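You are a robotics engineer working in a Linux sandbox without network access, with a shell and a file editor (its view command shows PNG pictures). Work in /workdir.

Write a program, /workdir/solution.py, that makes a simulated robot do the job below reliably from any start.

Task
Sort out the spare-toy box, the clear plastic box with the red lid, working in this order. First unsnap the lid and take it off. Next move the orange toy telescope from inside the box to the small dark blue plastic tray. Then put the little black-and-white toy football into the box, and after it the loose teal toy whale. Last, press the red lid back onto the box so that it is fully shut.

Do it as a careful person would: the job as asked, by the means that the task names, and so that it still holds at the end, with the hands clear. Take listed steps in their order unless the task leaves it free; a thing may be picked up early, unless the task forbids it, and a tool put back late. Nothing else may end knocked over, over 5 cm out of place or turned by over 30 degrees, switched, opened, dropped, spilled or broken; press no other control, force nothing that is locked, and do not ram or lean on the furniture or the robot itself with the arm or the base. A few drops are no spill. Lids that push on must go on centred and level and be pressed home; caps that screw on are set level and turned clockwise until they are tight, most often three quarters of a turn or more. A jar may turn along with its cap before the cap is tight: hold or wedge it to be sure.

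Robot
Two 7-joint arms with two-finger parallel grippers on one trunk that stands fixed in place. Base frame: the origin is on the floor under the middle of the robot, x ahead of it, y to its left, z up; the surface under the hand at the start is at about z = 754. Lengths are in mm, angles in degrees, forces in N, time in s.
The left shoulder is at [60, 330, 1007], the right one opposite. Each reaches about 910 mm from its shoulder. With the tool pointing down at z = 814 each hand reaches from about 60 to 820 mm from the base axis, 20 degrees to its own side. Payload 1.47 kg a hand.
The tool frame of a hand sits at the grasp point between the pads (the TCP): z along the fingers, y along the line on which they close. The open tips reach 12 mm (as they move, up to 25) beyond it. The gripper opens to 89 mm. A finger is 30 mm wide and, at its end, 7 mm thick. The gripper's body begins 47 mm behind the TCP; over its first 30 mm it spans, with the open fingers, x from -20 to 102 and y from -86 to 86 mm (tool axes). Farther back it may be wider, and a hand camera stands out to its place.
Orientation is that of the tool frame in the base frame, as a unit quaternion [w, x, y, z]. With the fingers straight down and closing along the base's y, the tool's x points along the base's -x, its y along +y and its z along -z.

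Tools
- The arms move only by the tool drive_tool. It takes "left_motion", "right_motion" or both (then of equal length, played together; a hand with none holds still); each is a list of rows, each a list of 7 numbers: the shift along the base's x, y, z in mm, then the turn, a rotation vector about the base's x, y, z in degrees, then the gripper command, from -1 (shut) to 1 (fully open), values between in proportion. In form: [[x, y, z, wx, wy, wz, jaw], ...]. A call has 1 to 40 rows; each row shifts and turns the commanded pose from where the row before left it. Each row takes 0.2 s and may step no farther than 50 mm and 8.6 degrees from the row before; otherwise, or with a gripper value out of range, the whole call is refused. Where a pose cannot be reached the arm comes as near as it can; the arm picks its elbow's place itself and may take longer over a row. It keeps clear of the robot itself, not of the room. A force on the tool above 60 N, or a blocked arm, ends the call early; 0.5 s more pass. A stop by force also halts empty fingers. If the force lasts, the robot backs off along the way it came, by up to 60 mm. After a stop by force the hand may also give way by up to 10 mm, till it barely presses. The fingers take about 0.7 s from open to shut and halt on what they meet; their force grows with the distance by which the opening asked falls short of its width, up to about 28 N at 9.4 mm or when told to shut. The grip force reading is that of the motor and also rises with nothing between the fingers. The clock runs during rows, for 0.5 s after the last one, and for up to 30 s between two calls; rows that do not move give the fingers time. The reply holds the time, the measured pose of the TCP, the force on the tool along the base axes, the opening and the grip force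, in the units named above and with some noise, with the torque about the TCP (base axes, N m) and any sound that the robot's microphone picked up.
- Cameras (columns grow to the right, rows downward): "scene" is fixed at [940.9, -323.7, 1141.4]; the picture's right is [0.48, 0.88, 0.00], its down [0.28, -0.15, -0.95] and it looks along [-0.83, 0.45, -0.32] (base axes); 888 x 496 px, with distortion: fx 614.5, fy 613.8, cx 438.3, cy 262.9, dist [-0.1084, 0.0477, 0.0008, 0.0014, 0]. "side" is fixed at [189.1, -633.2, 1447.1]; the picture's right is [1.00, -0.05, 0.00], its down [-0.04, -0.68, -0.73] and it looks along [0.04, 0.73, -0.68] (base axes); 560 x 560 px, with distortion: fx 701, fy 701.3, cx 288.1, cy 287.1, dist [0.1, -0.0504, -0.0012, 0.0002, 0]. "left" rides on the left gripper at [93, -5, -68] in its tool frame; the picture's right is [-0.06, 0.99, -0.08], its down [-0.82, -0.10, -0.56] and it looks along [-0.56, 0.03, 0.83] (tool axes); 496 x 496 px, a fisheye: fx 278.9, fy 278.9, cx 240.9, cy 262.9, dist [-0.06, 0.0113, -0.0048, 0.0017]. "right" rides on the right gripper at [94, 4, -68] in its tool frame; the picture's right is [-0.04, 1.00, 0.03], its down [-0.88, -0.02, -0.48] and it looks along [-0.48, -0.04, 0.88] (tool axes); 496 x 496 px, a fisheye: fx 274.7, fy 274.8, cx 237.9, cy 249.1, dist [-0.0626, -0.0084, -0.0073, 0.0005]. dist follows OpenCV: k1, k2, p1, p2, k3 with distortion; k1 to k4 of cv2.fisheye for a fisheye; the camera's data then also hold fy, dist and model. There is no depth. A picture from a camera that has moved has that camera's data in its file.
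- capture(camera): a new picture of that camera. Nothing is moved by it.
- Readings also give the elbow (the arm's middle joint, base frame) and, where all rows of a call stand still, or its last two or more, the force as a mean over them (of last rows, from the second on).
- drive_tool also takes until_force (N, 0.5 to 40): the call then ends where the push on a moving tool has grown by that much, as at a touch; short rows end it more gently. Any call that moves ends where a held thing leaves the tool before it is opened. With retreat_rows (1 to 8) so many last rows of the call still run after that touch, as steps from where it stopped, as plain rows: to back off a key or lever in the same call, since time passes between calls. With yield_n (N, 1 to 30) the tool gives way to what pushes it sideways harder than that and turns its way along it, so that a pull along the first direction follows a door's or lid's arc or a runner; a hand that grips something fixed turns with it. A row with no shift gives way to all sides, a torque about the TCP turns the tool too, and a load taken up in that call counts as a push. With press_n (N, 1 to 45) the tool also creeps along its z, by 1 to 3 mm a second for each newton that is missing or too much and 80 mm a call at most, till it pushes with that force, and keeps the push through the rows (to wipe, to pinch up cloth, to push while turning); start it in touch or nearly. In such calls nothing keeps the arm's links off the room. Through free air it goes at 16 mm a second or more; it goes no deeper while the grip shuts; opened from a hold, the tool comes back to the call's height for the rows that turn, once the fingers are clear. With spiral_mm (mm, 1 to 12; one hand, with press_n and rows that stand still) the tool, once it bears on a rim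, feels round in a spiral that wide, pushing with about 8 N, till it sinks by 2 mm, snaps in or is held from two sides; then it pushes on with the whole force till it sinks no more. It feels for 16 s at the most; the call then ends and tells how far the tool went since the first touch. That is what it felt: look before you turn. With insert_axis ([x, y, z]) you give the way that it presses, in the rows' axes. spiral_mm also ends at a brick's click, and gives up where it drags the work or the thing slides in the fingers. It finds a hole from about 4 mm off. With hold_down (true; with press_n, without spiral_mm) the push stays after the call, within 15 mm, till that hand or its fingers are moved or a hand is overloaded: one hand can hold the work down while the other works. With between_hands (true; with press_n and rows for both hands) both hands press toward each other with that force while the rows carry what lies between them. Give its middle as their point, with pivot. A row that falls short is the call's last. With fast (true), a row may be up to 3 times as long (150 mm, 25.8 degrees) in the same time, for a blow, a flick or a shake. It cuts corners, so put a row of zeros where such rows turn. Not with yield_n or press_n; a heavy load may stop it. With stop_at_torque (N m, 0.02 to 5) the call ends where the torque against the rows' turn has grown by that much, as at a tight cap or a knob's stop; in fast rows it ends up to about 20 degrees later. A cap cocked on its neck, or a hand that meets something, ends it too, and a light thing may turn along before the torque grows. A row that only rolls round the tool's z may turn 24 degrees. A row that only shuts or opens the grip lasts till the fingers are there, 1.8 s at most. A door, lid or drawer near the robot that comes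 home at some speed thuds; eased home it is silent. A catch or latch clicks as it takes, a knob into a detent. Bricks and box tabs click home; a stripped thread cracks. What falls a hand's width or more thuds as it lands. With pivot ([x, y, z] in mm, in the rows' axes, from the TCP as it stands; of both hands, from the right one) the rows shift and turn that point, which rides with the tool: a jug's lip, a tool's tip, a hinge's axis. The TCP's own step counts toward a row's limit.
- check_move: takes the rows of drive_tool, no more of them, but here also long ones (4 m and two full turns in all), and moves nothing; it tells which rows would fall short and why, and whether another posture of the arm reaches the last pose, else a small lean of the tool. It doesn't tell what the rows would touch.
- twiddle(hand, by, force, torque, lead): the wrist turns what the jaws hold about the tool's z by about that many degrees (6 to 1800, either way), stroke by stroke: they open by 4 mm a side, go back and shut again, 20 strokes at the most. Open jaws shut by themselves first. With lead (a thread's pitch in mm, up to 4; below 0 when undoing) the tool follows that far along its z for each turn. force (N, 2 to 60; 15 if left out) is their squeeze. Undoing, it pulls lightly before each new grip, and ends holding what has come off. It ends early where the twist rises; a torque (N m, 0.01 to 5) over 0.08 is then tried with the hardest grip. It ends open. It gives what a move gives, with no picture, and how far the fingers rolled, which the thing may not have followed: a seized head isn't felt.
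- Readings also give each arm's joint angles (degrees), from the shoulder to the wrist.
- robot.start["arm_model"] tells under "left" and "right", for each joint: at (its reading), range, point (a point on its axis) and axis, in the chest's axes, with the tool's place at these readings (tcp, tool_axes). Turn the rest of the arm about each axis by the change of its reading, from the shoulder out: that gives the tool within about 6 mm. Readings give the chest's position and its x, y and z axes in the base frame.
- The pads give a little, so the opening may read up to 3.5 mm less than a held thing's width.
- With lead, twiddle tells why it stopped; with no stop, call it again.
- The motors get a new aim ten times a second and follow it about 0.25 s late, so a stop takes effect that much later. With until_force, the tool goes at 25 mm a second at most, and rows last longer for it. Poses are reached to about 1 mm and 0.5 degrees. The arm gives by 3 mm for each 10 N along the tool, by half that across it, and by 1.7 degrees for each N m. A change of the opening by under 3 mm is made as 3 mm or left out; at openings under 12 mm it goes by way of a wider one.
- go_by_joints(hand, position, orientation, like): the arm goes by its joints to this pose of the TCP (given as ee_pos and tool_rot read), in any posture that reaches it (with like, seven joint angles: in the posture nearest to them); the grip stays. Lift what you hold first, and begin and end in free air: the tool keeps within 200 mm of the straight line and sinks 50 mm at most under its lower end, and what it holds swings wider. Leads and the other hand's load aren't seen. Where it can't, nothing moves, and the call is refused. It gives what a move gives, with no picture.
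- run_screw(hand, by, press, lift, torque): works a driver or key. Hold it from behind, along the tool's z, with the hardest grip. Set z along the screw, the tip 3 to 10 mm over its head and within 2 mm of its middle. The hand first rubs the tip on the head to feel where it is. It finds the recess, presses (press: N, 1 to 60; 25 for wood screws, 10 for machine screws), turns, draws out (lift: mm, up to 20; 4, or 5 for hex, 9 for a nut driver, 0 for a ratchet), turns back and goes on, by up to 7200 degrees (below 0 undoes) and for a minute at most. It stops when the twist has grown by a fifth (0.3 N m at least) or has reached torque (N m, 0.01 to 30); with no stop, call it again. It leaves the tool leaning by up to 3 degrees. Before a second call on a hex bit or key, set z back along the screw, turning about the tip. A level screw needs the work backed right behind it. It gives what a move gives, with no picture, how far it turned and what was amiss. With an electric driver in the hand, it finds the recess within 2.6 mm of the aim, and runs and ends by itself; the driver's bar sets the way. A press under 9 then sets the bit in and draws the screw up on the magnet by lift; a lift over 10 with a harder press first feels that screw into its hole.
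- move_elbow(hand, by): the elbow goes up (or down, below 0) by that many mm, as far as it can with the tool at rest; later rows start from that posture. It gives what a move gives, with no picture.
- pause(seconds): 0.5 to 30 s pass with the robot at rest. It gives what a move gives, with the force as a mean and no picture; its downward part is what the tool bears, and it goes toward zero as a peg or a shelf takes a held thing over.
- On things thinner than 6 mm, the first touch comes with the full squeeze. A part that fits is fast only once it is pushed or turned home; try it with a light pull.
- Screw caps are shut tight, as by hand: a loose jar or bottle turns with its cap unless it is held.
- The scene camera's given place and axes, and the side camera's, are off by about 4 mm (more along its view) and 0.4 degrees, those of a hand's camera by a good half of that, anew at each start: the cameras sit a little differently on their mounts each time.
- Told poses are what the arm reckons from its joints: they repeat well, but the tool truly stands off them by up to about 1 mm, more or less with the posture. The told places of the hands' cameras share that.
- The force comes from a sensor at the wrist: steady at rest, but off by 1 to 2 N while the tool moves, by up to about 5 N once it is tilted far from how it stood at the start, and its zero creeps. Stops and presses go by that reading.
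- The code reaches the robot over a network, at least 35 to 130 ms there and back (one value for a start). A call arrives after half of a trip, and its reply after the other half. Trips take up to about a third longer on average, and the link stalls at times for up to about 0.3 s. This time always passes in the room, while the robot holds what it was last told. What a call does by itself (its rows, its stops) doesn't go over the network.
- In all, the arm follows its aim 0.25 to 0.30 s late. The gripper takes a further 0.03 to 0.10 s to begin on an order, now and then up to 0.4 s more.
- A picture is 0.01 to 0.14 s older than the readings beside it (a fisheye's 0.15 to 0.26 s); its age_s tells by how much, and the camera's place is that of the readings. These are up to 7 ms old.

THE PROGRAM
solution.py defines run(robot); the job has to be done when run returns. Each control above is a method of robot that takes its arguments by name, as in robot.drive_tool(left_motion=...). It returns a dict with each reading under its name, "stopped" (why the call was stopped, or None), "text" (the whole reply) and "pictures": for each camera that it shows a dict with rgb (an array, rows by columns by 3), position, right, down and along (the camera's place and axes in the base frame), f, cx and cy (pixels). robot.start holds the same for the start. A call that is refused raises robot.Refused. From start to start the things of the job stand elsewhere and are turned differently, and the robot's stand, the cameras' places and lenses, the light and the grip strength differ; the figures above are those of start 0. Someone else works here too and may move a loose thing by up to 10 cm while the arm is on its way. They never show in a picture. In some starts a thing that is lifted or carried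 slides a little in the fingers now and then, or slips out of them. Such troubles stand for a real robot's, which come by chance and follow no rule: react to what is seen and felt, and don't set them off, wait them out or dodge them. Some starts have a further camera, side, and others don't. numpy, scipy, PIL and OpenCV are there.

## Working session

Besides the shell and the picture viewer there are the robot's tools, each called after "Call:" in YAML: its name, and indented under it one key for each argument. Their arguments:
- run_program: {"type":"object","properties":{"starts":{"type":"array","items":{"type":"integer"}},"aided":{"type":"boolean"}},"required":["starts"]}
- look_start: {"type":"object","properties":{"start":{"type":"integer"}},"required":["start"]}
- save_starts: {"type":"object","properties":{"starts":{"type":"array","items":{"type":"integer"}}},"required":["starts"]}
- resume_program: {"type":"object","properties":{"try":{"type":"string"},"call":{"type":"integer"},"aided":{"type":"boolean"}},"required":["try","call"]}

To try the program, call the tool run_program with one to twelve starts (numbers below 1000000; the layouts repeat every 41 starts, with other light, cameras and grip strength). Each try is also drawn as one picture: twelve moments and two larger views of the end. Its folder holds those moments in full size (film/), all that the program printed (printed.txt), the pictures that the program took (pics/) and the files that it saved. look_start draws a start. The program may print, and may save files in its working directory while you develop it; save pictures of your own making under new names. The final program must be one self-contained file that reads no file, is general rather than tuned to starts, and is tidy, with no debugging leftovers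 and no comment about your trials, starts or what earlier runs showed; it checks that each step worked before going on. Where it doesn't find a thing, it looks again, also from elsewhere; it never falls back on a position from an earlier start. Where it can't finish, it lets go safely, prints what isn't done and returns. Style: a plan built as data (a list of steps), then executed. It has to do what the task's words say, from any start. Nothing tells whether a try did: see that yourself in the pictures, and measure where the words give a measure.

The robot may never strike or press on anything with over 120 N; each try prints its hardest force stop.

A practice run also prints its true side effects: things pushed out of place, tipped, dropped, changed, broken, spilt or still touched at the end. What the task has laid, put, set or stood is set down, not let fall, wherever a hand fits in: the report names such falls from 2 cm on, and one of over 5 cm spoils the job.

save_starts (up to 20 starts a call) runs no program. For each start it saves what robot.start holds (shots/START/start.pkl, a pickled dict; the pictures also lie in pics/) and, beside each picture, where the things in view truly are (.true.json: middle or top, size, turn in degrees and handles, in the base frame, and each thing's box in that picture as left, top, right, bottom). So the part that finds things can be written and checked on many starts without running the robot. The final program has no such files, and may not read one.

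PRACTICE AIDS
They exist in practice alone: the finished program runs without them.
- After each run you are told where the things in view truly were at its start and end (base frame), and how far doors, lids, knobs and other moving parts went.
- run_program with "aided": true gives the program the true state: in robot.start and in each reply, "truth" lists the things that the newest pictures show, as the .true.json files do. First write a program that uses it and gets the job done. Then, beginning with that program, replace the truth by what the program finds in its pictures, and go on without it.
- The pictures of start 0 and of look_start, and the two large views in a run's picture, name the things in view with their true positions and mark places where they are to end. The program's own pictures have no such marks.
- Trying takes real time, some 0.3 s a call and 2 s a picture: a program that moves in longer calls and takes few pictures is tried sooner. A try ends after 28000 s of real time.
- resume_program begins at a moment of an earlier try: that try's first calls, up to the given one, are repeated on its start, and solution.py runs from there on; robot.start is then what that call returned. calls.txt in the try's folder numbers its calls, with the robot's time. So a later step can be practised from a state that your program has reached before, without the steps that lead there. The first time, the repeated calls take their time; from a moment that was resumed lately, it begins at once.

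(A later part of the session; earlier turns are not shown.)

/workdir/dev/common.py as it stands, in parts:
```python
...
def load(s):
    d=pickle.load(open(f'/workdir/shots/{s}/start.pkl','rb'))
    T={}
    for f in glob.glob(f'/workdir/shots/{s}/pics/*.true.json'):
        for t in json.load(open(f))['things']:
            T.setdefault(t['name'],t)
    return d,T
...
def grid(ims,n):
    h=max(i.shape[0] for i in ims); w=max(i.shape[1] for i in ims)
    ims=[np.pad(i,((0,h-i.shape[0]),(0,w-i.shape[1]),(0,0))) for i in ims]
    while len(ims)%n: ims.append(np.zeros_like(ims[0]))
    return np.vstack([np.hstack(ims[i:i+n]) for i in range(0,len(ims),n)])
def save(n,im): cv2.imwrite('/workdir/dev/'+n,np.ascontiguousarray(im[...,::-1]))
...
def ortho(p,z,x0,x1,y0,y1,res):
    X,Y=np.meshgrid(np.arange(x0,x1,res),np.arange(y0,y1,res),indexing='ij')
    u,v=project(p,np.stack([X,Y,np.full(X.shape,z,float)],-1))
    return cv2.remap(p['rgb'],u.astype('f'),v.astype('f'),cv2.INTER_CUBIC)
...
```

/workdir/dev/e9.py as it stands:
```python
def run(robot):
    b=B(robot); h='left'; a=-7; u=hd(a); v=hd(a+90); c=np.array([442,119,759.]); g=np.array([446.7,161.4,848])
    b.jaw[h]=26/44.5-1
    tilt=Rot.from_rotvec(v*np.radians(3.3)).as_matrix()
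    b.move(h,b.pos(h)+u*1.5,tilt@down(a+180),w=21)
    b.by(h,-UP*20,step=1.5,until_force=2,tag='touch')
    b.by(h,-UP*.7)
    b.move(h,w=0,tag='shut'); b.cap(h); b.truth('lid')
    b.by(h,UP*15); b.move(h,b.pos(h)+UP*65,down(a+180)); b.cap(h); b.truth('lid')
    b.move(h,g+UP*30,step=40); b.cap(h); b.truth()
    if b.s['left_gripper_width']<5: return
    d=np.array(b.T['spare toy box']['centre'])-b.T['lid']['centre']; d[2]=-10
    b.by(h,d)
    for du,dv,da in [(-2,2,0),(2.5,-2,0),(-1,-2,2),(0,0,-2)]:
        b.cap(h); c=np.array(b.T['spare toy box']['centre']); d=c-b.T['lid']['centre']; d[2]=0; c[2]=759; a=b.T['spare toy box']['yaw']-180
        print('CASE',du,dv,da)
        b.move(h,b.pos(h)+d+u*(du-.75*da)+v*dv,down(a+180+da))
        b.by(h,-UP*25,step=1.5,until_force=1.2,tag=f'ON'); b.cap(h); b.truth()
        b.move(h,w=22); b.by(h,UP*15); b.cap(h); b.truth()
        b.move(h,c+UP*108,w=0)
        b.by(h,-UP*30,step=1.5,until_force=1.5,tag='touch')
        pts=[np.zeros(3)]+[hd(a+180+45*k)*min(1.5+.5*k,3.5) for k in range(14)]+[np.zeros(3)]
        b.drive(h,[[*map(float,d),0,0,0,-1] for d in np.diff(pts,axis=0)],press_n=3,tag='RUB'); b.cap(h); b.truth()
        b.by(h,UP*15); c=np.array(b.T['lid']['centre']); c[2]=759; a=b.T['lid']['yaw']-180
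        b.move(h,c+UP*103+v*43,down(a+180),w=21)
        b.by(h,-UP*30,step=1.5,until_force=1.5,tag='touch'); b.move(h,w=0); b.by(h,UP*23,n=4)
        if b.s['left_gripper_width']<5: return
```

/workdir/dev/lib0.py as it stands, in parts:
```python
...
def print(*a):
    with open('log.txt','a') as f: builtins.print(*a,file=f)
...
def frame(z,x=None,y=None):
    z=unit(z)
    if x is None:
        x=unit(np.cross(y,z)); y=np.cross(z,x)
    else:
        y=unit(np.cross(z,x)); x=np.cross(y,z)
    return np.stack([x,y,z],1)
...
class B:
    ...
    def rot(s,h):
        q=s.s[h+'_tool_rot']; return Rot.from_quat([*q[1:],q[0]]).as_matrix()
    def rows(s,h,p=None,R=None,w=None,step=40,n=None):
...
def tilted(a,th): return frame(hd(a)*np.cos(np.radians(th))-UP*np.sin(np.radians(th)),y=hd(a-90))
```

```bash
cd /workdir/dev; ./lg 011 | sed '2,12d; s/TRUTH//; s/spare toy //; s/ g [0-9.]*//' | grep -v '^ left'
```

```text
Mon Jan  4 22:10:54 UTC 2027
CASE -2 2 0
ON left 71.2 p [446.2 162.9 857.3] F [-0.7 -0.2 0.4] T [0.03 -0.12 0] w 12 TOUCH
    box [442 119 789] 173 0 [759 819]
    lid [441 120 828] 173 1 [819 838]
    box [442 119 789] 173 0 [759 819]
    lid [441 122 827] 173 10 [807 848]
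touch left 76.9 p [442.7 118.4 856.3] F [0.1 0 0.4] T [0 -0.01 0] w 0 TOUCH
RUB left 80.5 p [442.7 118.2 848.2] F [-0.2 -0.1 0] T [0.02 -0.04 0.01] w 0 
    box [440 118 789] 173 0 [759 819]
    lid [440 118 819] 173 0 [811 828]
touch left 85.5 p [445.4 160 848.5] F [-0.2 -0.1 0.4] T [0.02 -0.03 0] w 20.7 TOUCH
CASE 2.5 -2 0
ON left 90.7 p [447.5 158 867.2] F [-0.1 0.2 0.4] T [0.02 0.06 -0.02] w 12 TOUCH
    box [440 118 789] 173 0 [759 819]
    lid [442 116 838] 173 0 [829 847]
    box [440 118 789] 173 0 [759 819]
    lid [441 116 825] 173 7 [807 844]
touch left 96.4 p [441 118.4 855.4] F [-0.4 0 0.7] T [0.01 0 0.01] w 0 TOUCH
RUB left 100.1 p [440.7 118.2 850.4] F [-0.3 0 0] T [0 -0.05 0.01] w 0 
    box [442 117 789] 173 0 [759 819]
    lid [442 117 819] 173 0 [811 828]
touch left 105 p [447.5 158.9 848.5] F [0 0 0.7] T [0 -0.02 0.02] w 20.7 TOUCH
CASE -1 -2 2
ON left 111.5 p [444.7 157 857.6] F [0.1 0.1 0.5] T [0 0.05 0] w 12 TOUCH
    box [442 117 789] 173 0 [759 819]
    lid [441 114 828] 175 0 [819 837]
    box [442 117 789] 173 0 [759 819]
    lid [441 112 824] 174 10 [808 841]
touch left 117.3 p [442.7 117.3 854.6] F [-0.1 0.1 0.5] T [0 -0.02 0.01] w 0 TOUCH
RUB left 121 p [441.7 117.5 851.7] F [0 0.2 -0.1] T [-0.03 -0.01 0] w 0 
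    box [444 119 789] 173 0 [759 819]
    lid [444 119 819] 173 0 [811 828]
touch left 125.7 p [448.7 161.8 848.8] F [-0.1 0.1 0.7] T [-0.04 -0.04 0.01] w 20.7 TOUCH
CASE 0 0 -2
ON left 132.1 p [450.6 161.3 857.4] F [-0.4 0.1 0.3] T [0 -0.06 0.02] w 12 TOUCH
    box [444 119 789] 173 0 [759 819]
    lid [444 119 828] 171 0 [819 837]
    box [444 119 789] 173 0 [759 819]
    lid [444 119 828] 171 0 [819 836]
touch left 137.7 p [444.3 118.6 856.2] F [-0.4 0.4 0.5] T [-0.01 -0.05 0] w 0 TOUCH
RUB left 141.3 p [445.9 119.1 847.8] F [2 0.9 3.1] T [-0.02 -0.07 0] w 0 
    box [448 118 789] 173 0 [759 819]
    lid [448 118 819] 173 0 [811 828]
touch left 146.1 p [453.3 160.6 848.8] F [-0.3 0.2 0.5] T [-0.03 -0.03 0.01] w 20.7 TOUCH
```

```bash
cd /workdir/dev; python3 -c "
from common import *
ims=[]
for s in S:
    d,T=load(s); z=T['spare toy box']['foot_top_z'][0]
    m=int((d['left_ee_pos'][1]+d['right_ee_pos'][1])/2//4*4)
    im=np.hstack([ortho(d['pictures']['right'],z,120,880,-600,m,4),ortho(d['pictures']['left'],z,120,880,m,600,4)])
    cv2.putText(im,str(s),(3,14),0,.5,(255,255,0),1); ims.append(im)
    o=[]
    for ob in ['vacuum flask','mug']:
        if ob in T:
            o.append(int(min(np.linalg.norm(np.array(T[ob]['centre'][:2])-T[n].get('centre',T[n].get('top'))[:2]) for n in ['toy tray','toy whale','toy football'])))
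    print(s,o,end='; ')
print(load(2)[1]['vacuum flask'],load(2)[1]['flask cup'],load(2)[1]['mug'])
save('a.png',grid(ims,5))"
```

```text
0 []; 1 [148, 216]; 2 [371, 348]; 3 [338, 293]; 4 []; 5 []; 6 []; 7 []; 8 [196, 217]; 9 []; 10 []; 11 [235]; 12 []; 13 [214, 228]; 14 []; 15 [249]; 16 [323, 235]; 17 [278, 254]; 18 [265]; 19 [238, 301]; 20 [253]; 21 []; 22 [264, 288]; 24 [384, 268]; 25 [403]; 26 [253]; 28 [300, 282]; 29 [161, 262]; {'name': 'vacuum flask', 'centre': [662.0, -482.0, 884.0], 'size': [76.0, 76.0, 253.0], 'yaw': 82.0, 'tilt': 0, 'foot_top_z': [757.0, 1010.0]} {'name': 'flask cup', 'centre': [662.0, -482.0, 989.0], 'size': [74.0, 72.0, 66.0], 'yaw': 82.0, 'tilt': 0, 'foot_top_z': [956.0, 1022.0]} {'name': 'mug', 'centre': [489.0, -578.0, 807.0], 'size': [122.0, 82.0, 100.0], 'yaw': 104.0, 'tilt': 0, 'foot_top_z': [757.0, 857.0], 'handles': [[475.0, -524.0, 815.0]]}
```

View /workdir/dev/a.png

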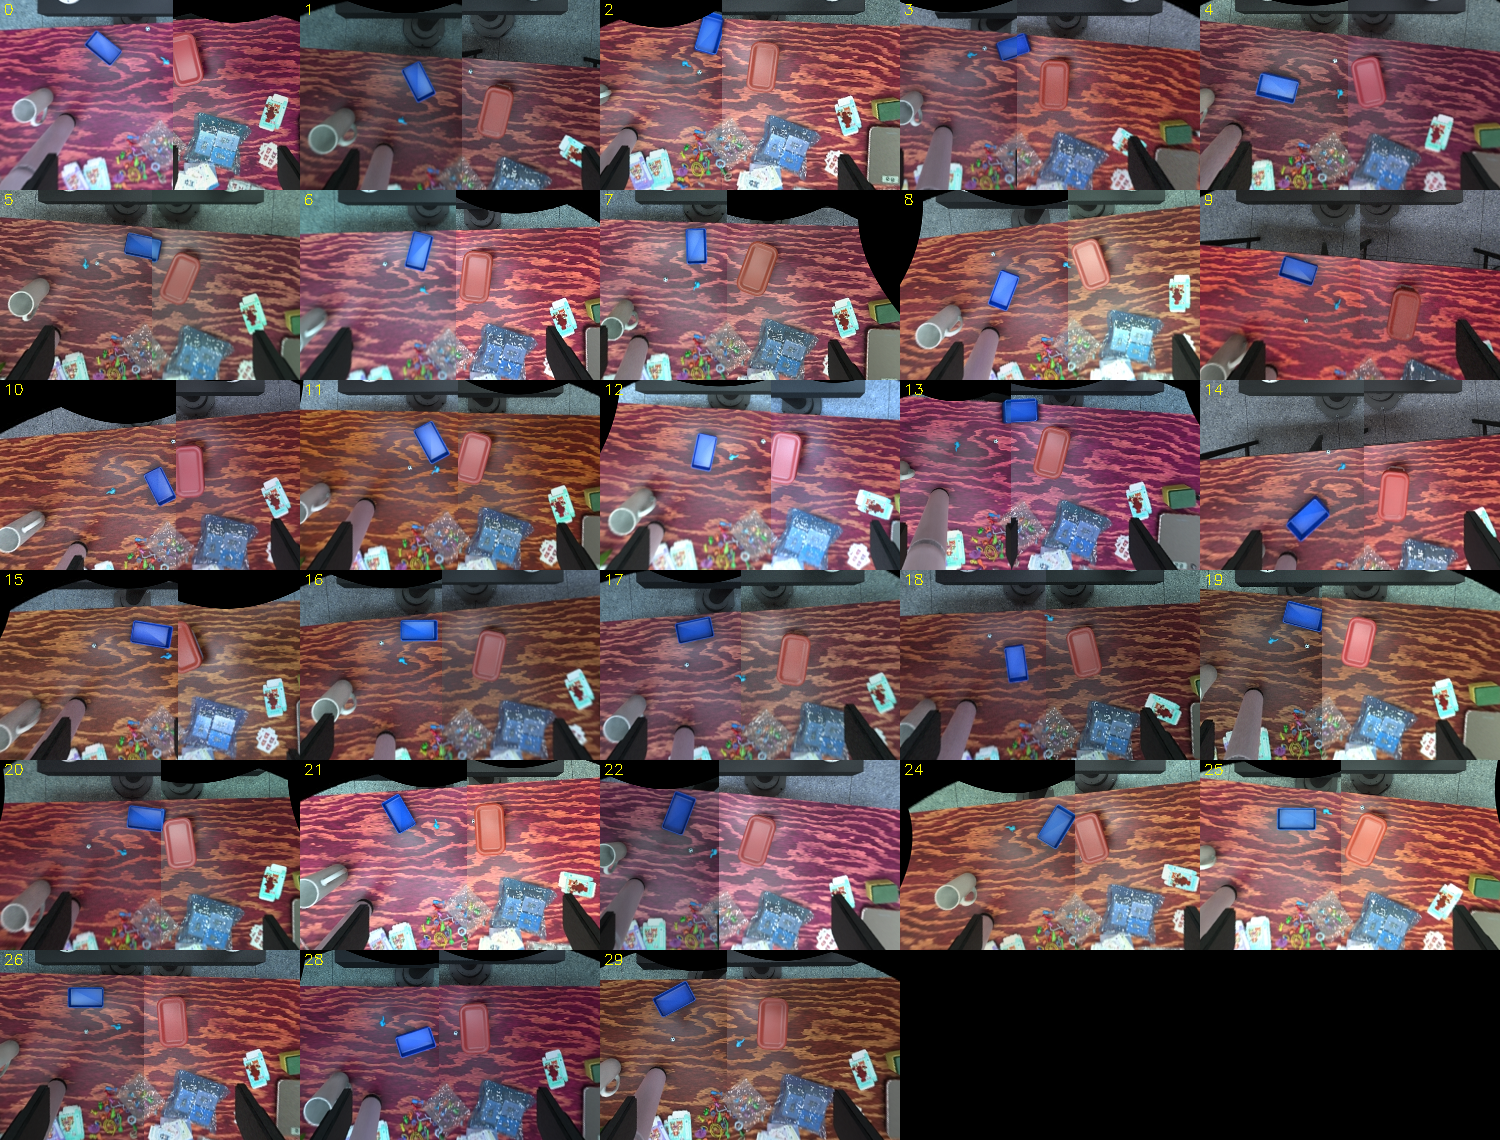

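```bash
cd /workdir/dev; python3 -c "
from common import *
ims=[];rows=[]
for n in ['toy football','toy whale']:
  for s in S:
    d,T=load(s); c=np.array(T[n]['centre'])
    p=min([d['pictures'][h] for h in ('left','right')],key=lambda p:abs(p['position'][1]-c[1]))
    ims.append(ortho(p,c[2],c[0]-30,c[0]+30,c[1]-30,c[1]+30,.6)[:100,:100])
    if n=='toy whale':
        im=ims[-1].reshape(-1,3).astype(float); m=im[:,2]>1.6*im[:,0]
        t=np.array(T['toy tray']['top']); tr=ortho(d['pictures']['right'],t[2]+10,t[0]-25,t[0]+25,t[1]-25,t[1]+25,1).reshape(-1,3)
        t=np.array(T['lid']['centre']); l=ortho(d['pictures']['left'],t[2]+5,t[0]-25,t[0]+25,t[1]-25,t[1]+25,1).reshape(-1,3)
        print(s,*[np.median(a,0).astype(int) for a in (im[m],tr,l)],end='; ')
A=grid(ims,14)
ims=[]
for s in (2,8,13):
    d,T=load(s); c=np.array(T['toy spade']['centre']); ims.append(ortho(d['pictures']['right'],c[2],c[0]-90,c[0]+130,c[1]-90,c[1]+235,.7))
B=grid(ims,3); save('a.png',grid([A,B],1)[:720])"
```

```text
0 [ 87 173 224] [ 89 136 248] [202 126 134]; 1 [ 46 116 151] [ 67 117 210] [165 101 101]; 2 [ 60 164 216] [ 63 126 245] [209 146 142]; 3 [ 50 127 169] [ 45  89 194] [176  97  94]; 4 [ 53 145 179] [ 97 148 246] [180  96 112]; 5 [ 71 155 181] [ 43  97 192] [167 109 103]; 6 [ 71 168 203] [ 98 159 255] [214 134 133]; 7 [ 65 173 209] [ 91 149 253] [181 128 117]; 8 [ 72 173 214] [ 92 146 255] [238 183 170]; 9 [ 56 132 165] [ 70 113 211] [161  85  83]; 10 [ 80 168 201] [ 83 122 227] [185 103 120]; 11 [ 74 148 191] [115 159 255] [195 126 129]; 12 [110 212 237] [132 183 255] [236 172 201]; 13 [ 51 136 177] [ 51 110 209] [192 120 126]; 14 [ 71 155 201] [ 61 116 250] [226 127 129]; 15 [ 56 131 181] [ 82 122 235] [180 108 106]; 16 [ 47 147 194] [ 53 124 248] [154  99 103]; 17 [ 56 134 173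] [ 31  83 197] [178 111 108]; 18 [ 54 133 168] [ 58 102 218] [144  90  90]; 19 [ 56 145 181] [ 42  99 215] [235 150 152]; 20 [ 53 126 164] [ 49 106 215] [199 142 144]; 21 [ 65 188 234] [ 40 108 251] [228 148 135]; 22 [ 51 122 155] [ 32  73 167] [198 126 130]; 24 [ 69 163 181] [ 70 123 205] [196 131 124]; 25 [ 77 199 225] [ 91 157 240] [242 150 127]; 26 [ 52 129 164] [ 72 119 211] [193 119 123]; 28 [ 47 137 195] [ 67 122 255] [161  94 107]; 29 [ 73 157 201] [ 38  85 198] [175 108 108]; 
```

View /workdir/dev/a.png

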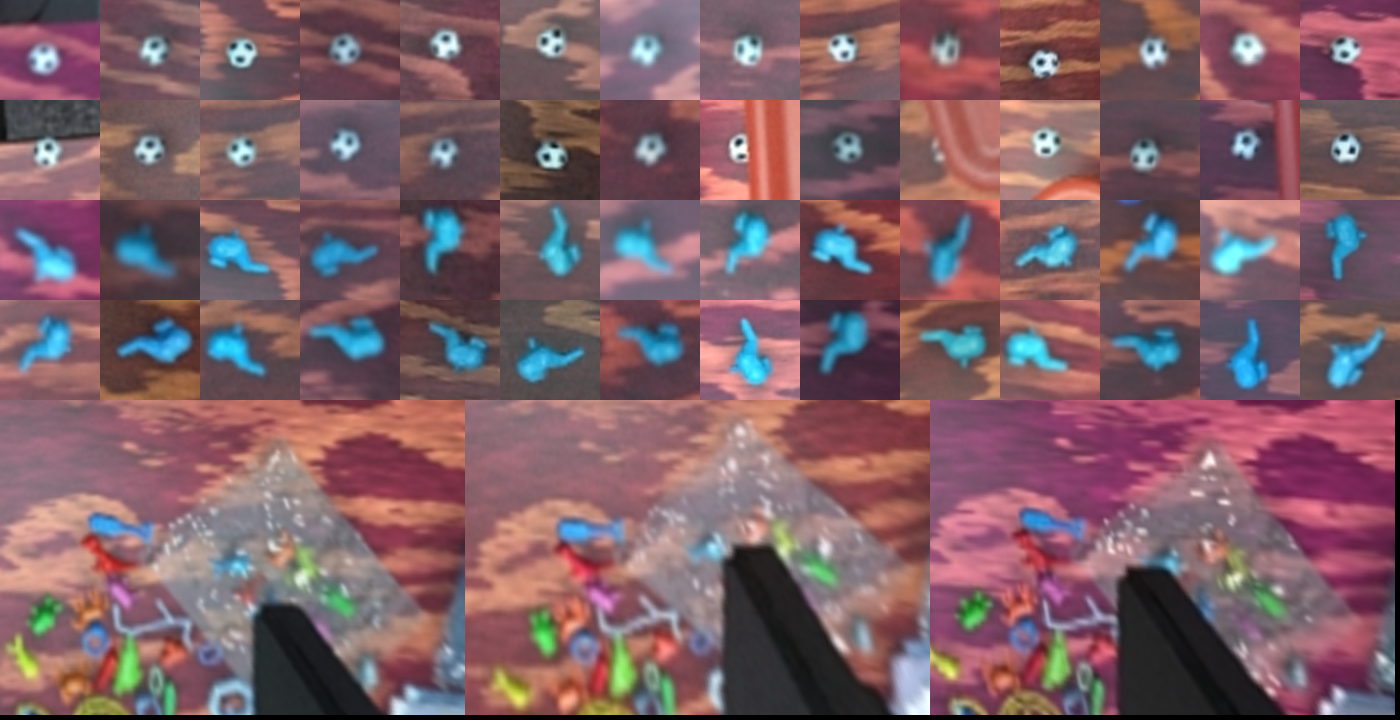

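```bash
cd /workdir/dev; cat > p1_head.py <<'E'
"""Sorts out the spare-toy box: lid off, telescope out, football and whale in, lid on.

The lid is wider than the jaws open, so the left hand pinches its raised rim while the right
hand holds the box by its narrow end. The right hand then moves the toys. Things are found with
the hand cameras, and heights by touch. Lengths are in mm, angles in degrees, forces in N.
"""
import itertools
from dataclasses import dataclass, field, replace

import cv2
import numpy as np
from scipy import ndimage
from scipy.optimize import least_squares
from scipy.spatial.transform import Rotation

UP = np.array([0.0, 0.0, 1.0])

FULL_OPENING = 89.0
TIP_REACH = 25.0        # from the TCP to the fingertips where they reach farthest
CAMERA_OFFSET = 95.0    # from the tool's axis to the hand camera
UPRIGHT_REACH = 700.0   # from the shoulder's axis; farther out the tool has to lean
TRAVEL_HEIGHT = 85.0    # fingertips over the table, clear of the box

LID_SIZE = (168.0, 96.0)
LID_CORNER = 28.0
LID_HEIGHT = 17.0
LID_RECESS = 4.0        # the middle of the lid lies this far under its rim
LID_RIM = 12.0          # width of the raised rim
LID_TAB = 10.0          # the tabs hang this far under the lid's skirt
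BOX_SIZE = (160.0, 88.0)
BOX_CORNER = 25.0
BOX_HEIGHT = 60.5
SHUT_HEIGHT = 68.0      # of the box with its lid on
TRAY_HEIGHT = 24.0
FLOOR_HEIGHT = 4.0      # of the floors of the box and the tray


class StepFailed(Exception):
    """A step of the plan cannot be completed."""


# ---------------------------------------------------------------------------------- geometry

def direction(angle):
    """The level unit vector with this heading."""
    return np.array([np.cos(np.radians(angle)), np.sin(np.radians(angle)), 0.0])


def heading_of(vector):
    return float(np.degrees(np.arctan2(vector[1], vector[0])))


def wrap(angle, period=360.0):
    return (angle + period / 2) % period - period / 2


def turn(rotation_vector):
    return Rotation.from_rotvec(rotation_vector, degrees=True).as_matrix()


def turn_between(start, end):
    return Rotation.from_matrix(end @ start.T).as_rotvec(degrees=True)


def at_height(point, z):
    return np.array([point[0], point[1], z], float)


def level_distance(a, b):
    return float(np.hypot(a[0] - b[0], a[1] - b[1]))


def patch(centre, heading, along, across, step=6.0):
    """Points that fill a level rectangle, given by its ranges along and across a heading."""
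    a, b = np.meshgrid(*(np.linspace(low, high, int((high - low) / step) + 2)
                         for low, high in (along, across)))
    return centre + np.outer(a, direction(heading)) + np.outer(b, direction(heading + 90))


def rounded_outline(size, corner, step):
    """Points and outward normals round a level rectangle with rounded corners."""
    half = np.array([size[0] / 2 - corner, size[1] / 2 - corner, 0.0])
    hubs = half * np.array([[1, -1, 0], [1, 1, 0], [-1, 1, 0], [-1, -1, 0], [1, -1, 0]])
    bases, normals = [], []
    for side, (start, end) in enumerate(zip(hubs, hubs[1:])):
        for share in np.arange(0, 1, step / np.linalg.norm(end - start)):
            bases.append(start + share * (end - start))
            normals.append(direction(90 * side))
        for angle in np.arange(0, 90, np.degrees(step / corner)):
            bases.append(end)
            normals.append(direction(90 * side + angle))
    return np.array(bases) + corner * np.array(normals), np.array(normals)


@dataclass
class Thing:
    """Where a thing is: the middle of a toy, or of the top of the lid, the box or the tray."""
    centre: np.ndarray
    heading: float
    size: tuple
    score: float = 1.0
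    tilt: np.ndarray = field(default_factory=lambda: np.zeros(3))
    bulk: np.ndarray = field(default_factory=lambda: np.zeros(3))  # from the middle to the grip

    @property
    def axes(self):
        return turn(self.tilt) @ turn(UP * self.heading)

    def point(self, along=0.0, across=0.0, up=0.0):
        return self.centre + self.axes @ (along, across, up)

    def gap(self, points):
        """Level distance of points from the thing's outline, below zero inside it."""
        corner = min(self.size) / 5
        local = np.abs((points - self.centre) @ turn(UP * self.heading))[..., :2]
        beyond = local - np.array(self.size) / 2 + corner
        return (np.linalg.norm(np.maximum(beyond, 0), axis=-1)
                + np.minimum(beyond.max(axis=-1), 0) - corner)


class Grid:
    """A level raster; its rows run along x and its columns along y."""

    def __init__(self, centre, half_size, step):
        half = np.broadcast_to(half_size, 2)
        self.step = step
        self.corner = np.asarray(centre[:2], float) - half
        self.shape = tuple(int(2 * h / step) + 1 for h in half)

    def place(self, cells, z):
        level = self.corner + np.asarray(cells) * self.step
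        return np.concatenate([level, np.full(level.shape[:-1] + (1,), z)], axis=-1)

    def points(self, z):
        return self.place(np.moveaxis(np.indices(self.shape), 0, -1), z)

    def read(self, raster, points):
        cells = (np.atleast_2d(points)[:, :2] - self.corner) / self.step
        return ndimage.map_coordinates(raster, cells.T, order=0)

    def disc(self, diameter):
        cells = int(diameter / self.step) // 2 * 2 + 1
        return cv2.getStructuringElement(cv2.MORPH_ELLIPSE, (cells, cells))


# ----------------------------------------------------------------------------------- cameras

class View:
    """A picture of a hand camera. `mount` is that camera's correction: a shift and a turn."""

    def __init__(self, picture, tcp, tool_axes, opening, mount):
        self.picture, self.tcp, self.tool_axes, self.mount = picture, tcp, tool_axes, mount
        self.rgb = np.asarray(picture["rgb"], np.float32)
        self.usable = self._unobstructed(opening)

    @property
    def origin(self):
        return np.asarray(self.picture["position"]) + self.tool_axes @ self.mount[:3]

    @property
    def axes(self):
        told = np.column_stack([self.picture[name] for name in ("right", "down", "along")])
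        return turn(self.tool_axes @ self.mount[3:]) @ told

    def project(self, points):
        """Columns, rows and angles off the axis (in radians) of points in the base frame."""
        x, y, z = np.moveaxis((points - self.origin) @ self.axes, -1, 0)
        radius = np.maximum(np.hypot(x, y), 1e-9)
        angle = np.minimum(np.arctan2(radius, z), 1.4)
        lens = self.picture
        scale = angle * np.polyval([*lens["dist"][3::-1], 1.0], angle ** 2) / radius
        return lens["f"] * scale * x + lens["cx"], lens["fy"] * scale * y + lens["cy"], angle

    def sample(self, points):
        """The colours at a 2-D array of points, and which of these are in sight."""
        columns, rows, angle = (part.astype(np.float32) for part in self.project(points))
        seen = cv2.remap(self.usable, columns, rows, cv2.INTER_NEAREST) > 0
        return cv2.remap(self.rgb, columns, rows, cv2.INTER_LINEAR), seen & (angle < 1.2)

    def _unobstructed(self, opening):
        """The pixels inside the lens's circle that the hand's own gripper does not cover."""
        mask = np.zeros(self.rgb.shape[:2], np.uint8)
        lit = cv2.findNonZero((cv2.blur(self.rgb.max(axis=2), (5, 5)) > 25).astype(np.uint8))
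        if lit is not None:
            cv2.fillConvexPoly(mask, cv2.convexHull(lit), 1)
        mask = cv2.erode(mask, np.ones((11, 11), np.uint8))
        inner, end = opening / 2 - 2, finger_reach(opening)
        parts = [((-18, 18), (inner, inner + 16), (end - 45, end + 3)),
                 ((-12, 12), (inner, inner + 32), (end - 65, end - 36)),
                 ((-25, 26), (0, 60), (-62, -44)),
                 ((-10, 10), (0, inner + 46), (-62, -40))]
        for part, side in itertools.product(parts, (1, -1)):
            block = np.array(list(itertools.product(*(np.linspace(*span, 5) for span in part))))
            columns, rows, _ = self.project(self.tcp + block * (1, side, 1) @ self.tool_axes.T)
            hull = cv2.convexHull(np.column_stack([columns, rows]).astype(np.int32))
            cv2.fillConvexPoly(mask, hull, 0)
        return mask


def finger_reach(opening):
    """How far the fingertips stand beyond the TCP; they swing on links as the jaws open."""
    link = 55.0
    return TIP_REACH - link + np.sqrt(link ** 2 - (opening / 2 - 10.0) ** 2)


def blur(image, sigma):
    return cv2.GaussianBlur(np.asarray(image, np.float32), (0, 0), sigma)


def table_grain(view, grid, z):
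    """The table's pattern seen from above, and where the view shows the table's colours."""
    colours, seen = view.sample(grid.points(z))
    red, green, blue = np.moveaxis(blur(colours, 1.0), -1, 0)
    reddish = seen & (red > green) & (red > 0.85 * blue)
    level = np.log(red + 10)
    spread = 6.0 / grid.step
    local_mean = blur(level * reddish, spread) / (blur(reddish, spread) + 1e-3)
    return (level - local_mean) * reddish, reddish


def grain_matches(views, grid, z, search):
    """For pairs of views, the rays (in camera axes) that meet at the same spots of the grain."""
    half, margin = int(22 / grid.step), int(search / grid.step)
    edge = half + margin
    grains = [table_grain(view, grid, z) for view in views]
    for first, second in itertools.combinations(range(len(views)), 2):
        (grain, valid), (other_grain, other_valid) = grains[first], grains[second]
        shared = ndimage.minimum_filter(valid & other_valid, 2 * half + 1)
        cells, other_cells = [], []
        for i, j in itertools.product(*(range(edge, n - edge, 2 * half) for n in grid.shape)):
            if not shared[i, j]:
                continue
            fit = cv2.matchTemplate(other_grain[i - edge:i + edge + 1, j - edge:j + edge + 1],
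                                    grain[i - half:i + half + 1, j - half:j + half + 1],
                                    cv2.TM_CCOEFF_NORMED)
            a, b = np.unravel_index(fit.argmax(), fit.shape)
            if fit[a, b] > 0.8 and 0 < min(a, b) and max(a, b) < 2 * margin:
                cells.append((i, j))
                other_cells.append((i + a - margin + peak_offset(fit[a - 1:a + 2, b]),
                                    j + b - margin + peak_offset(fit[a, b - 1:b + 2])))
        if cells:
            yield [(view, (grid.place(spots, z) - view.origin) @ view.axes)
                   for view, spots in ((views[first], cells), (views[second], other_cells))]


def peak_offset(values):
    """Where a parabola through three samples peaks, counted from the middle one."""
    before, middle, after = values
    return 0.5 * (after - before) / np.maximum(2 * middle - before - after, 1e-6)


def calibrate(views, mounts, grid, table, table_doubt):
    """Corrects the camera mounts till all views agree on the grain; gives the table's height."""
    doubts = np.r_[np.tile([3.0, 3.0, 3.0, 0.3, 0.3, 0.3], len(mounts)), table_doubt]

    def apply(values):
        for mount, part in zip(mounts, values[:-1].reshape(-1, 6)):
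            mount[:] = part
        return table + values[-1]

    def on_table(view, rays, z):
        rays, origin = rays @ view.axes.T, view.origin
        return origin[:2] + rays[:, :2] * (z - origin[2]) / rays[:, 2:]

    def misfit(values, matches):
        z = apply(values)
        apart = np.concatenate([(on_table(*a, z) - on_table(*b, z)).ravel() for a, b in matches])
        return np.r_[np.sign(apart) * np.sqrt(np.log1p(apart ** 2)), values / doubts]

    values = np.r_[np.concatenate(mounts), 0.0]
    for search in (30.0, 8.0):
        matches = list(grain_matches(views, grid, apply(values), search))
        if matches:
            values = least_squares(misfit, values, x_scale=doubts, args=(matches,)).x
    return apply(values)


class TableMap:
    """Where the table is bare: wherever two views show the same grain at its height."""

    def __init__(self, views, grid, z):
        self.grid = grid
        bare = np.zeros(grid.shape, bool)
        spread = 8.0 / grid.step
        grains = [table_grain(view, grid, z) for view in views]
        for (a, a_valid), (b, b_valid) in itertools.combinations(grains, 2):
            power = np.sqrt(blur(a * a, spread) * blur(b * b, spread))
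            bare |= a_valid & b_valid & (blur(a * b, spread) > 0.8 * power + 1e-4)
        bare = cv2.morphologyEx(bare.astype(np.uint8), cv2.MORPH_OPEN, grid.disc(30))
        bare = cv2.morphologyEx(bare, cv2.MORPH_CLOSE, grid.disc(40))
        labels, _ = ndimage.label(bare)
        if not labels.any():
            raise StepFailed("the table is not in sight")
        self.bare = labels == 1 + np.bincount(labels.ravel())[1:].argmax()
        hull = cv2.convexHull(cv2.findNonZero(self.bare.astype(np.uint8)))
        self.extent = cv2.fillConvexPoly(np.zeros_like(bare), hull, 1) > 0

    def exempt(self, thing):
        """Leaves out a thing whose place is kept track of by itself."""
        self.bare |= self.extent & (thing.gap(self.grid.points(0.0)) < 35)

    def bare_share(self, points):
        return self.grid.read(self.bare, points).mean()

    def clutter_share(self, points):
        return (self.grid.read(self.extent, points) & ~self.grid.read(self.bare, points)).mean()


E
cat > p2_find.py <<'E'
# ---------------------------------------------------------------------------- finding things

def paleness(colours):
    """Rises from the red table to the milky plastic of the box."""
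    return colours[..., 1:2] + 0.3 * colours[..., 2:3] - 0.8 * colours[..., 0:1]


def search_outline(view, grid, z, size, corner, clear):
    """The best place for the level outline of the clear box, or else of the plain red lid."""
    colours, seen = view.sample(grid.points(z))
    colours = blur(colours, 0.8)
    seen = ndimage.binary_erosion(seen, iterations=2)
    slope_x, slope_y = np.gradient(paleness(colours) if clear else colours, axis=(0, 1))
    edges = []
    for cos, sin, _ in map(direction, np.arange(0, 360, 15)):
        outward = slope_x * cos + slope_y * sin
        across = -outward[..., 0] if clear else np.linalg.norm(outward, axis=2)
        along = np.linalg.norm(slope_y * cos - slope_x * sin, axis=2)
        edges.append((across - along) / (np.abs(across) + along + 4) * seen)
    roughness = blur(np.sqrt((slope_x ** 2 + slope_y ** 2).sum(axis=2)), 1.5)
    plain_red = seen * (colours[..., 0] > 1.1 * colours[..., 1]) / (1 + (roughness / 4) ** 2)

    pad = int(max(size) / grid.step)
    edges = [np.pad(edge.astype(np.float32), pad) for edge in edges]
    plain_red = np.pad(plain_red, pad)

    def shifted(raster, offset):
        i, j = np.rint(offset[:2] / grid.step).astype(int) + pad
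        return raster[i:i + grid.shape[0], j:j + grid.shape[1]]

    points, normals = rounded_outline(size, corner, 10.0)
    best = None
    for heading in np.arange(-90.0, 90.0, 3.0):
        axes = turn(UP * heading)
        score = sum(shifted(edges[round((heading + heading_of(normal)) / 15) % 24], axes @ point)
                    for point, normal in zip(points, normals)) / len(points)
        if not clear:
            inside = patch(np.zeros(3), heading, (-55, 55), (-20, 20), 25.0)
            score *= 0.4 + 0.6 * sum(shifted(plain_red, point) for point in inside) / len(inside)
        cell = np.unravel_index(score.argmax(), score.shape)
        if best is None or score[cell] > best.score:
            best = Thing(grid.place(cell, z), heading, size, float(score[cell]))
    return best


def fit_outline(view, thing, corner, clear, loose=False):
    """Fits an outline to the edges in a view. A loose thing may also lie higher, or tilted.

    The score of the result is the share of the outline that lies on an edge.
    """
    upper, lower = (1.0, 4.0) if clear else (3.0, LID_HEIGHT)
    outline, normals = rounded_outline(thing.size, corner, 3.0)
    doubts = np.array([30.0, 30.0, 30.0, 30.0] + [10.0 if loose else 0.01] * 2)

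    def moved(change):
        return replace(thing, centre=thing.centre + change[:3], heading=thing.heading + change[3],
                       tilt=thing.tilt + (change[4], change[5], 0.0))

    def misses(change, silhouette, planes):
        pose = moved(change)
        return ((pose.centre + silhouette @ pose.axes.T - view.origin) * planes).sum(axis=1)

    def misfit(change, silhouette, planes):
        miss = misses(change, silhouette, planes) / 0.6
        return np.r_[np.sign(miss) * np.sqrt(np.log1p(miss ** 2)), change / doubts]

    change = np.zeros(6)
    for search in (7.0, 4.0, 3.0, 3.0):
        pose = moved(change)
        facing = (((view.origin - pose.centre) @ pose.axes - outline) * normals).sum(axis=1) > 0
        silhouette = outline - np.outer(np.where(facing, lower, upper), UP)
        points, outward = pose.centre + silhouette @ pose.axes.T, normals @ pose.axes.T
        offsets = np.arange(-search, search + 0.1, 0.25)
        colours, seen = view.sample(points[:, None] + offsets[:, None] * outward[:, None])
        slope = ndimage.gaussian_filter1d(colours, 2.0, axis=1, order=1, mode="nearest")
        strength = -paleness(slope)[..., 0] if clear else np.linalg.norm(slope, axis=2)
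        strength = ndimage.uniform_filter1d(np.sqrt(strength.clip(0)), 5, axis=0, mode="wrap")
        found = offsets[(strength * (1 - 0.3 * (offsets / search) ** 2)).argmax(axis=1)]
        planes = np.cross(points + found[:, None] * outward - view.origin,
                          np.cross(pose.axes[:, 2], outward))
        planes /= np.linalg.norm(planes, axis=1, keepdims=True)
        in_sight = seen.all(axis=1)
        evidence = (silhouette[in_sight], planes[in_sight])
        change = least_squares(misfit, change, x_scale=doubts, args=evidence).x
    on_edge = np.abs(misses(change, *evidence)) < 0.7
    return replace(moved(change), score=float(on_edge.sum() / len(outline)))


def along_sight(view, thing, z):
    """The thing moved along the line of sight to a known height."""
    scale = (z - view.origin[2]) / (thing.centre[2] - view.origin[2])
    return replace(thing, centre=view.origin + scale * (thing.centre - view.origin),
                   size=tuple(scale * side for side in thing.size))


def blobs(mask, grid, z, areas):
    """The connected parts of a mask with an area in a range, each with its cells."""
    labels, _ = ndimage.label(mask)
    for label, window in enumerate(ndimage.find_objects(labels), 1):
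        cells = np.argwhere(labels[window] == label) + [part.start for part in window]
        if areas[0] < len(cells) * grid.step ** 2 < areas[1]:
            middle, sides, angle = cv2.minAreaRect(cells.astype(np.float32))
            heading = wrap(angle if sides[0] >= sides[1] else angle + 90, 180)
            size = tuple((side + 1) * grid.step for side in sorted(sides, reverse=True))
            yield Thing(grid.place(middle, z), heading, size), cells


def blue_shades(view, grid, z):
    """Where a view is strongly bluish, and the hue there: 0 for pure blue, 1 for cyan."""
    colours, seen = view.sample(grid.points(z))
    red, green, blue = np.moveaxis(blur(colours, 0.7), -1, 0)
    return seen & (blue > 1.35 * red + 15), (green - red) / np.maximum(blue - red, 1)


def closeness(value, ideal, tolerance):
    return float(np.exp(-0.5 * ((value - ideal) / tolerance) ** 2))


def tray_candidates(view, grid, table):
    """Deep blue, filled rectangles."""
    z = table + TRAY_HEIGHT
    bluish, hue = blue_shades(view, grid, z)
    mask = ndimage.binary_fill_holes(bluish & (hue < 0.55)).astype(np.uint8)
    mask = cv2.morphologyEx(mask, cv2.MORPH_OPEN, grid.disc(12))
    for tray, cells in blobs(mask, grid, z, (6000, 20000)):
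        filled = len(cells) * grid.step ** 2 / np.prod(tray.size)
        yield replace(tray, score=closeness(filled, 1, 0.12) * closeness(tray.size[0], 150, 25)
                      * closeness(tray.size[1], 88, 18))


def whale_candidates(view, grid, table):
    """Teal patches of the whale's size; the grip is at the thickest part."""
    z = table + 8
    bluish, hue = blue_shades(view, grid, z)
    mask = ndimage.binary_fill_holes(bluish & (hue > 0.5) & (hue < 1.1))
    depth = ndimage.distance_transform_edt(mask)
    for whale, cells in blobs(mask, grid, z, (150, 1100)):
        index = tuple(cells.T)
        body = grid.place(np.average(cells, axis=0, weights=depth[index] ** 3), z)
        long_axis = np.linalg.eigh(np.cov(cells.T))[1][:, 1]
        score = (closeness(np.median(hue[index]), 0.76, 0.16) * closeness(whale.size[0], 39, 10)
                 * closeness(depth[index].max() * grid.step, 8.5, 2.5))
        yield replace(whale, heading=heading_of(long_axis), bulk=body - whale.centre, score=score)


def football_candidates(view, grid, table):
    """Small white discs with dark spots."""
    diameter = 17.0
    z = table + diameter / 2 + 1
    colours, seen = view.sample(grid.points(z))
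    red, green, blue = np.moveaxis(colours, -1, 0)
    white = np.minimum(np.minimum(green, blue), 1.2 * red) - 0.7 * (red - green).clip(0)
    white = white.clip(1) * seen
    filled = cv2.morphologyEx(white, cv2.MORPH_CLOSE, grid.disc(9))
    solid = cv2.morphologyEx(filled, cv2.MORPH_OPEN, grid.disc(9))
    ground = cv2.morphologyEx(filled, cv2.MORPH_OPEN, grid.disc(27))
    standout = blur((solid - ground) / (solid + 20), 3 / grid.step)
    peaks = (standout > 0.1) & (standout == cv2.dilate(standout, grid.disc(diameter)))
    for cell in np.argwhere(peaks):
        around = patch(grid.place(cell, z), 0, (-13, 13), (-13, 13), grid.step)
        level = grid.read(filled, around)
        inside = around[level > (solid[tuple(cell)] + ground[tuple(cell)]) / 2]
        if len(inside) < 20:
            continue
        centre = inside.mean(axis=0)
        narrow, wide = 4 * np.sqrt(np.linalg.eigvalsh(np.cov(inside[:, :2].T)).clip(0))
        core = around[np.linalg.norm(around - centre, axis=1) < 6.5]
        dark, median, bright = np.percentile(grid.read(white, core), (4, 60, 90)) + 1
        ring = centre + diameter * np.array([direction(a) for a in range(0, 360, 10)])
        outside = np.percentile(grid.read(filled, ring), 75)
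        score = (closeness(narrow, 16, 3.5) * closeness(wide, 18, 5)
                 * np.clip((1 - dark / bright) / 0.45, 0, 1)
                 * np.clip((1 - outside / median) / 0.3, 0, 1))
        yield Thing(centre, 0.0, (diameter, diameter), float(score))


def telescope_candidates(view, grid, table):
    """Orange bars with a green band; the grip is on the barrel beside the band."""
    z = table + FLOOR_HEIGHT + 10
    colours, seen = view.sample(grid.points(z))
    red, green, blue = np.moveaxis(blur(colours, 0.7), -1, 0)
    orange = seen * (red > 1.05 * green) * ((green - blue) / (green + 20)).clip(0)
    banded = seen & (green > 1.15 * red + 5) & (green > 1.1 * blue)
    for band, _ in blobs(banded, grid, z, (50, 450)):
        around = patch(band.centre, 0, (-14, 14), (-14, 14), grid.step)
        level = np.percentile(grid.read(orange, around), 85)
        close = np.linalg.norm(grid.points(z) - band.centre, axis=2) < 48
        mask = (close & (banded | (orange > max(0.6 * level, 0.1)))).astype(np.uint8)
        mask = cv2.morphologyEx(mask, cv2.MORPH_CLOSE, grid.disc(5))

        def bar_fit(pose):
            heading, shift = pose
            middle = band.centre + shift * direction(heading)
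            inner = patch(middle, heading, (-32, 32), (-5, 5), 2.0)
            flanks = patch(middle, heading, (-30, 30), (-15, 15), 2.0)[[*range(32), *range(-32, 0)]]
            return grid.read(mask, inner).mean() - 0.5 * grid.read(mask, flanks).mean()

        poses = np.array(list(itertools.product(np.arange(-90, 90, 4.0), np.arange(-9, 10, 1.5))))
        fits = np.array([bar_fit(pose) for pose in poses])
        best = poses[fits.argmax()]
        alike = (fits > fits.max() - 0.04) & (np.abs(poses[:, 0] - best[0]) < 20)
        heading, shift = poses[alike].mean(axis=0)
        yield Thing(band.centre + shift * direction(heading), heading, (66.0, 21.0),
                    float(fits.max()), bulk=6.0 * np.sign(shift) * direction(heading))


E
cat > tv.py <<'E'
from common import *
import time,sys
exec(open('p1_head.py').read()+open('p2_find.py').read())
np.set_printoptions(precision=1,suppress=True,linewidth=200)
def startviews(d):
    V=[];M=[]
    for h in('left','right'):
        q=d[h+'_tool_rot']; M.append(np.zeros(6))
        V.append(View(d['pictures'][h],np.array(d[h+'_ee_pos']),Rotation.from_quat([*q[1:],q[0]]).as_matrix(),d[h+'_gripper_width'],M[-1]))
    return V,M
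if __name__=='__main__':
  import common
  ims=[]
  for s in S:
    d,T=load(s); z0=T['spare toy box']['foot_top_z'][0]; V,M=startviews(d); t0=time.time()
    G=Grid((500,0),(380,600),2.0)
    z=calibrate(V,M,G,754.,10.); zz=calibrate(V,M,G,z0,.3); t1=time.time()
    l=search_outline(V[0],G,z0+65,LID_SIZE,LID_CORNER,False); sc=l.score; l.centre[2]+=3
    l=along_sight(V[0],fit_outline(V[0],l,LID_CORNER,False),z0+68); t2=time.time()
    o=f"{s} dz {z-z0:.1f} lid {l.centre[:2]-T['lid']['centre'][:2]} {wrap(l.heading-T['lid']['yaw'],180):.1f} {np.array(l.size)} {sc:.2f} {l.score:.2f} |"
    m=TableMap(V,G,z0); G1=Grid((500,0),(380,600),1.0)
    for n,f in [('toy tray',tray_candidates),('toy whale',whale_candidates),('toy football',football_candidates)]:
        c=T[n].get('centre',T[n].get('top')); C=[x for v in V for x in f(v,G1,z0)]
        if n=='toy tray': m.exempt(l); m.exempt(max(C,key=lambda x:x.score))
        else:
            for x in C:
                P=patch(x.centre,0,(-50,50),(-50,50)); x.score*=(1-m.clutter_share(P))**2*min(1,m.bare_share(P)/.4)
        good=[x for x in C if level_distance(x.centre,c)<15]; bad=[x.score for x in C if level_distance(x.centre,c)>=15]
        g=max(good,key=lambda x:x.score) if good else None
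        o+=f" {g.score:.2f}/{max(bad,default=0):.2f} e{level_distance(g.centre,c):.0f}" if g else ' NONE'
    print(o); ims.append((m.bare*128+m.extent*100).astype('uint8')[::3,::3,None].repeat(3,2))
  print(t1-t0,t2-t1,time.time()-t2)
  save('a.png',common.grid(ims,7))
E
python3 tv.py
```

```text
0 dz -0.6 lid [ 1.6 -5.1] -0.1 [165.3  94.5] 0.48 0.71 | 0.66/0.00 e2 0.44/0.00 e2 0.47/0.48 e3
1 dz 0.0 lid [ 6.5 -2. ] -0.3 [162.2  92.7] 0.61 0.82 | 0.90/0.02 e2 0.51/0.02 e6 0.65/0.42 e3
2 dz -5.4 lid [-4.5 -1.8] 0.0 [160.   91.4] 0.44 0.80 | 0.68/0.00 e3 0.74/0.13 e4 0.98/0.43 e1
3 dz -1.4 lid [ 1.3 -1.9] 1.2 [167.   95.4] 0.49 0.85 | 0.74/0.00 e3 0.77/0.00 e4 0.75/0.60 e1
4 dz 2.0 lid [-2.3 -1.4] -1.2 [161.8  92.5] 0.57 0.87 | 0.79/0.00 e4 0.58/0.03 e5 0.93/0.49 e2
5 dz 0.6 lid [ 0.4 -0.3] -0.1 [164.4  94. ] 0.48 0.92 | 0.92/0.00 e4 0.30/0.25 e4 0.50/0.71 e3
6 dz -1.8 lid [ 0.3 -2. ] 0.8 [167.   95.4] 0.47 0.77 | 0.87/0.00 e2 0.87/0.11 e6 0.50/0.41 e2
7 dz 3.8 lid [-1.2 -0.5] -0.1 [171.2  97.8] 0.53 0.91 | 0.77/0.00 e4 0.82/0.03 e5 0.61/0.42 e4
8 dz 1.2 lid [-1.6 -2.2] -0.9 [160.1  91.5] 0.54 0.93 | 0.83/0.00 e5 0.51/0.02 e6 1.00/0.26 e5
9 dz -2.2 lid [-4.8 -0.8] -1.0 [167.8  95.9] 0.44 0.67 | 0.83/0.00 e9 0.51/0.00 e4 0.21/0.47 e3
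10 dz -3.7 lid [ 3.6 -3.7] -0.3 [164.4  93.9] 0.59 0.96 | 0.75/0.00 e3 0.88/0.05 e6 0.99/0.54 e3
11 dz -0.3 lid [-0.8  0.4] -0.1 [160.   91.4] 0.55 0.82 | 0.92/0.00 e3 0.68/0.08 e4 0.97/0.47 e1
12 dz -0.2 lid [ 2.4 -3.7] -0.4 [156.7  89.6] 0.54 0.79 | 0.76/0.00 e5 0.83/0.03 e7 0.37/0.73 e3
13 dz -0.9 lid [-0.9 -2.5] -0.4 [168.6  96.3] 0.49 0.74 | 0.75/0.00 e4 0.37/0.10 e4 1.00/0.52 e2
14 dz -0.7 lid [ 2.8 -5.1] -0.8 [160.   91.4] 0.53 0.90 | 0.65/0.23 e8 0.76/0.00 e6 0.72/0.33 e3
15 dz 4.0 lid [-2.6  0.8] 2.9 [169.2  96.7] 0.49 0.55 | 0.95/0.00 e2 0.39/0.01 e3 0.00/0.42 e2
16 dz -4.1 lid [-0.2 -1.9] -1.3 [161.4  92.2] 0.50 0.87 | 0.93/0.00 e2 0.37/0.02 e3 0.89/0.33 e2
17 dz -1.3 lid [0.8 0.9] -0.4 [166.   94.8] 0.52 0.95 | 0.84/0.00 e2 0.50/0.00 e5 0.96/0.61 e2
18 dz -3.1 lid [-0.5  0.8] 0.3 [165.7  94.7] 0.52 0.83 | 0.79/0.01 e7 0.72/0.00 e2 0.99/0.43 e1
19 dz 1.7 lid [-0.4  1.7] -0.1 [164.3  93.9] 0.55 0.82 | 0.93/0.01 e1 0.45/0.07 e6 0.99/0.64 e2
20 dz 1.3 lid [-1.6 -0. ] 0.4 [164.2  93.9] 0.53 0.77 | 0.90/0.00 e1 0.66/0.06 e8 0.54/0.39 e1
21 dz -1.8 lid [-0.5 -3.7] 0.3 [169.3  96.7] 0.48 0.77 | 0.79/0.00 e2 0.98/0.02 e2 0.83/0.34 e3
22 dz -5.7 lid [-3.  -0.3] -0.6 [170.6  97.5] 0.48 0.86 | 0.91/0.21 e3 0.54/0.06 e5 0.96/0.56 e2
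24 dz 3.4 lid [ 2.7 -0.5] 2.6 [163.7  93.6] 0.50 0.58 | 0.94/0.01 e2 0.82/0.01 e1 0.50/0.42 e1
25 dz 1.7 lid [-1.1  0.1] -2.2 [163.6  93.5] 0.56 0.89 | 0.98/0.00 e4 0.94/0.08 e4 0.61/0.38 e3
26 dz -1.5 lid [ 2.4 -1. ] 0.5 [168.3  96.1] 0.47 0.87 | 0.86/0.00 e7 0.63/0.07 e1 0.95/0.37 e3
28 dz 0.4 lid [-2.2 -1.2] -1.4 [163.2  93.3] 0.52 0.77 | 0.86/0.00 e5 0.56/0.27 e2 0.94/0.34 e3
29 dz -1.3 lid [-1.6  1.7] 0.2 [167.8  95.9] 0.48 0.62 | 0.95/0.00 e1 0.70/0.00 e5 0.99/0.41 e3
0.23215866088867188 0.7171082496643066 1.2234442234039307
```

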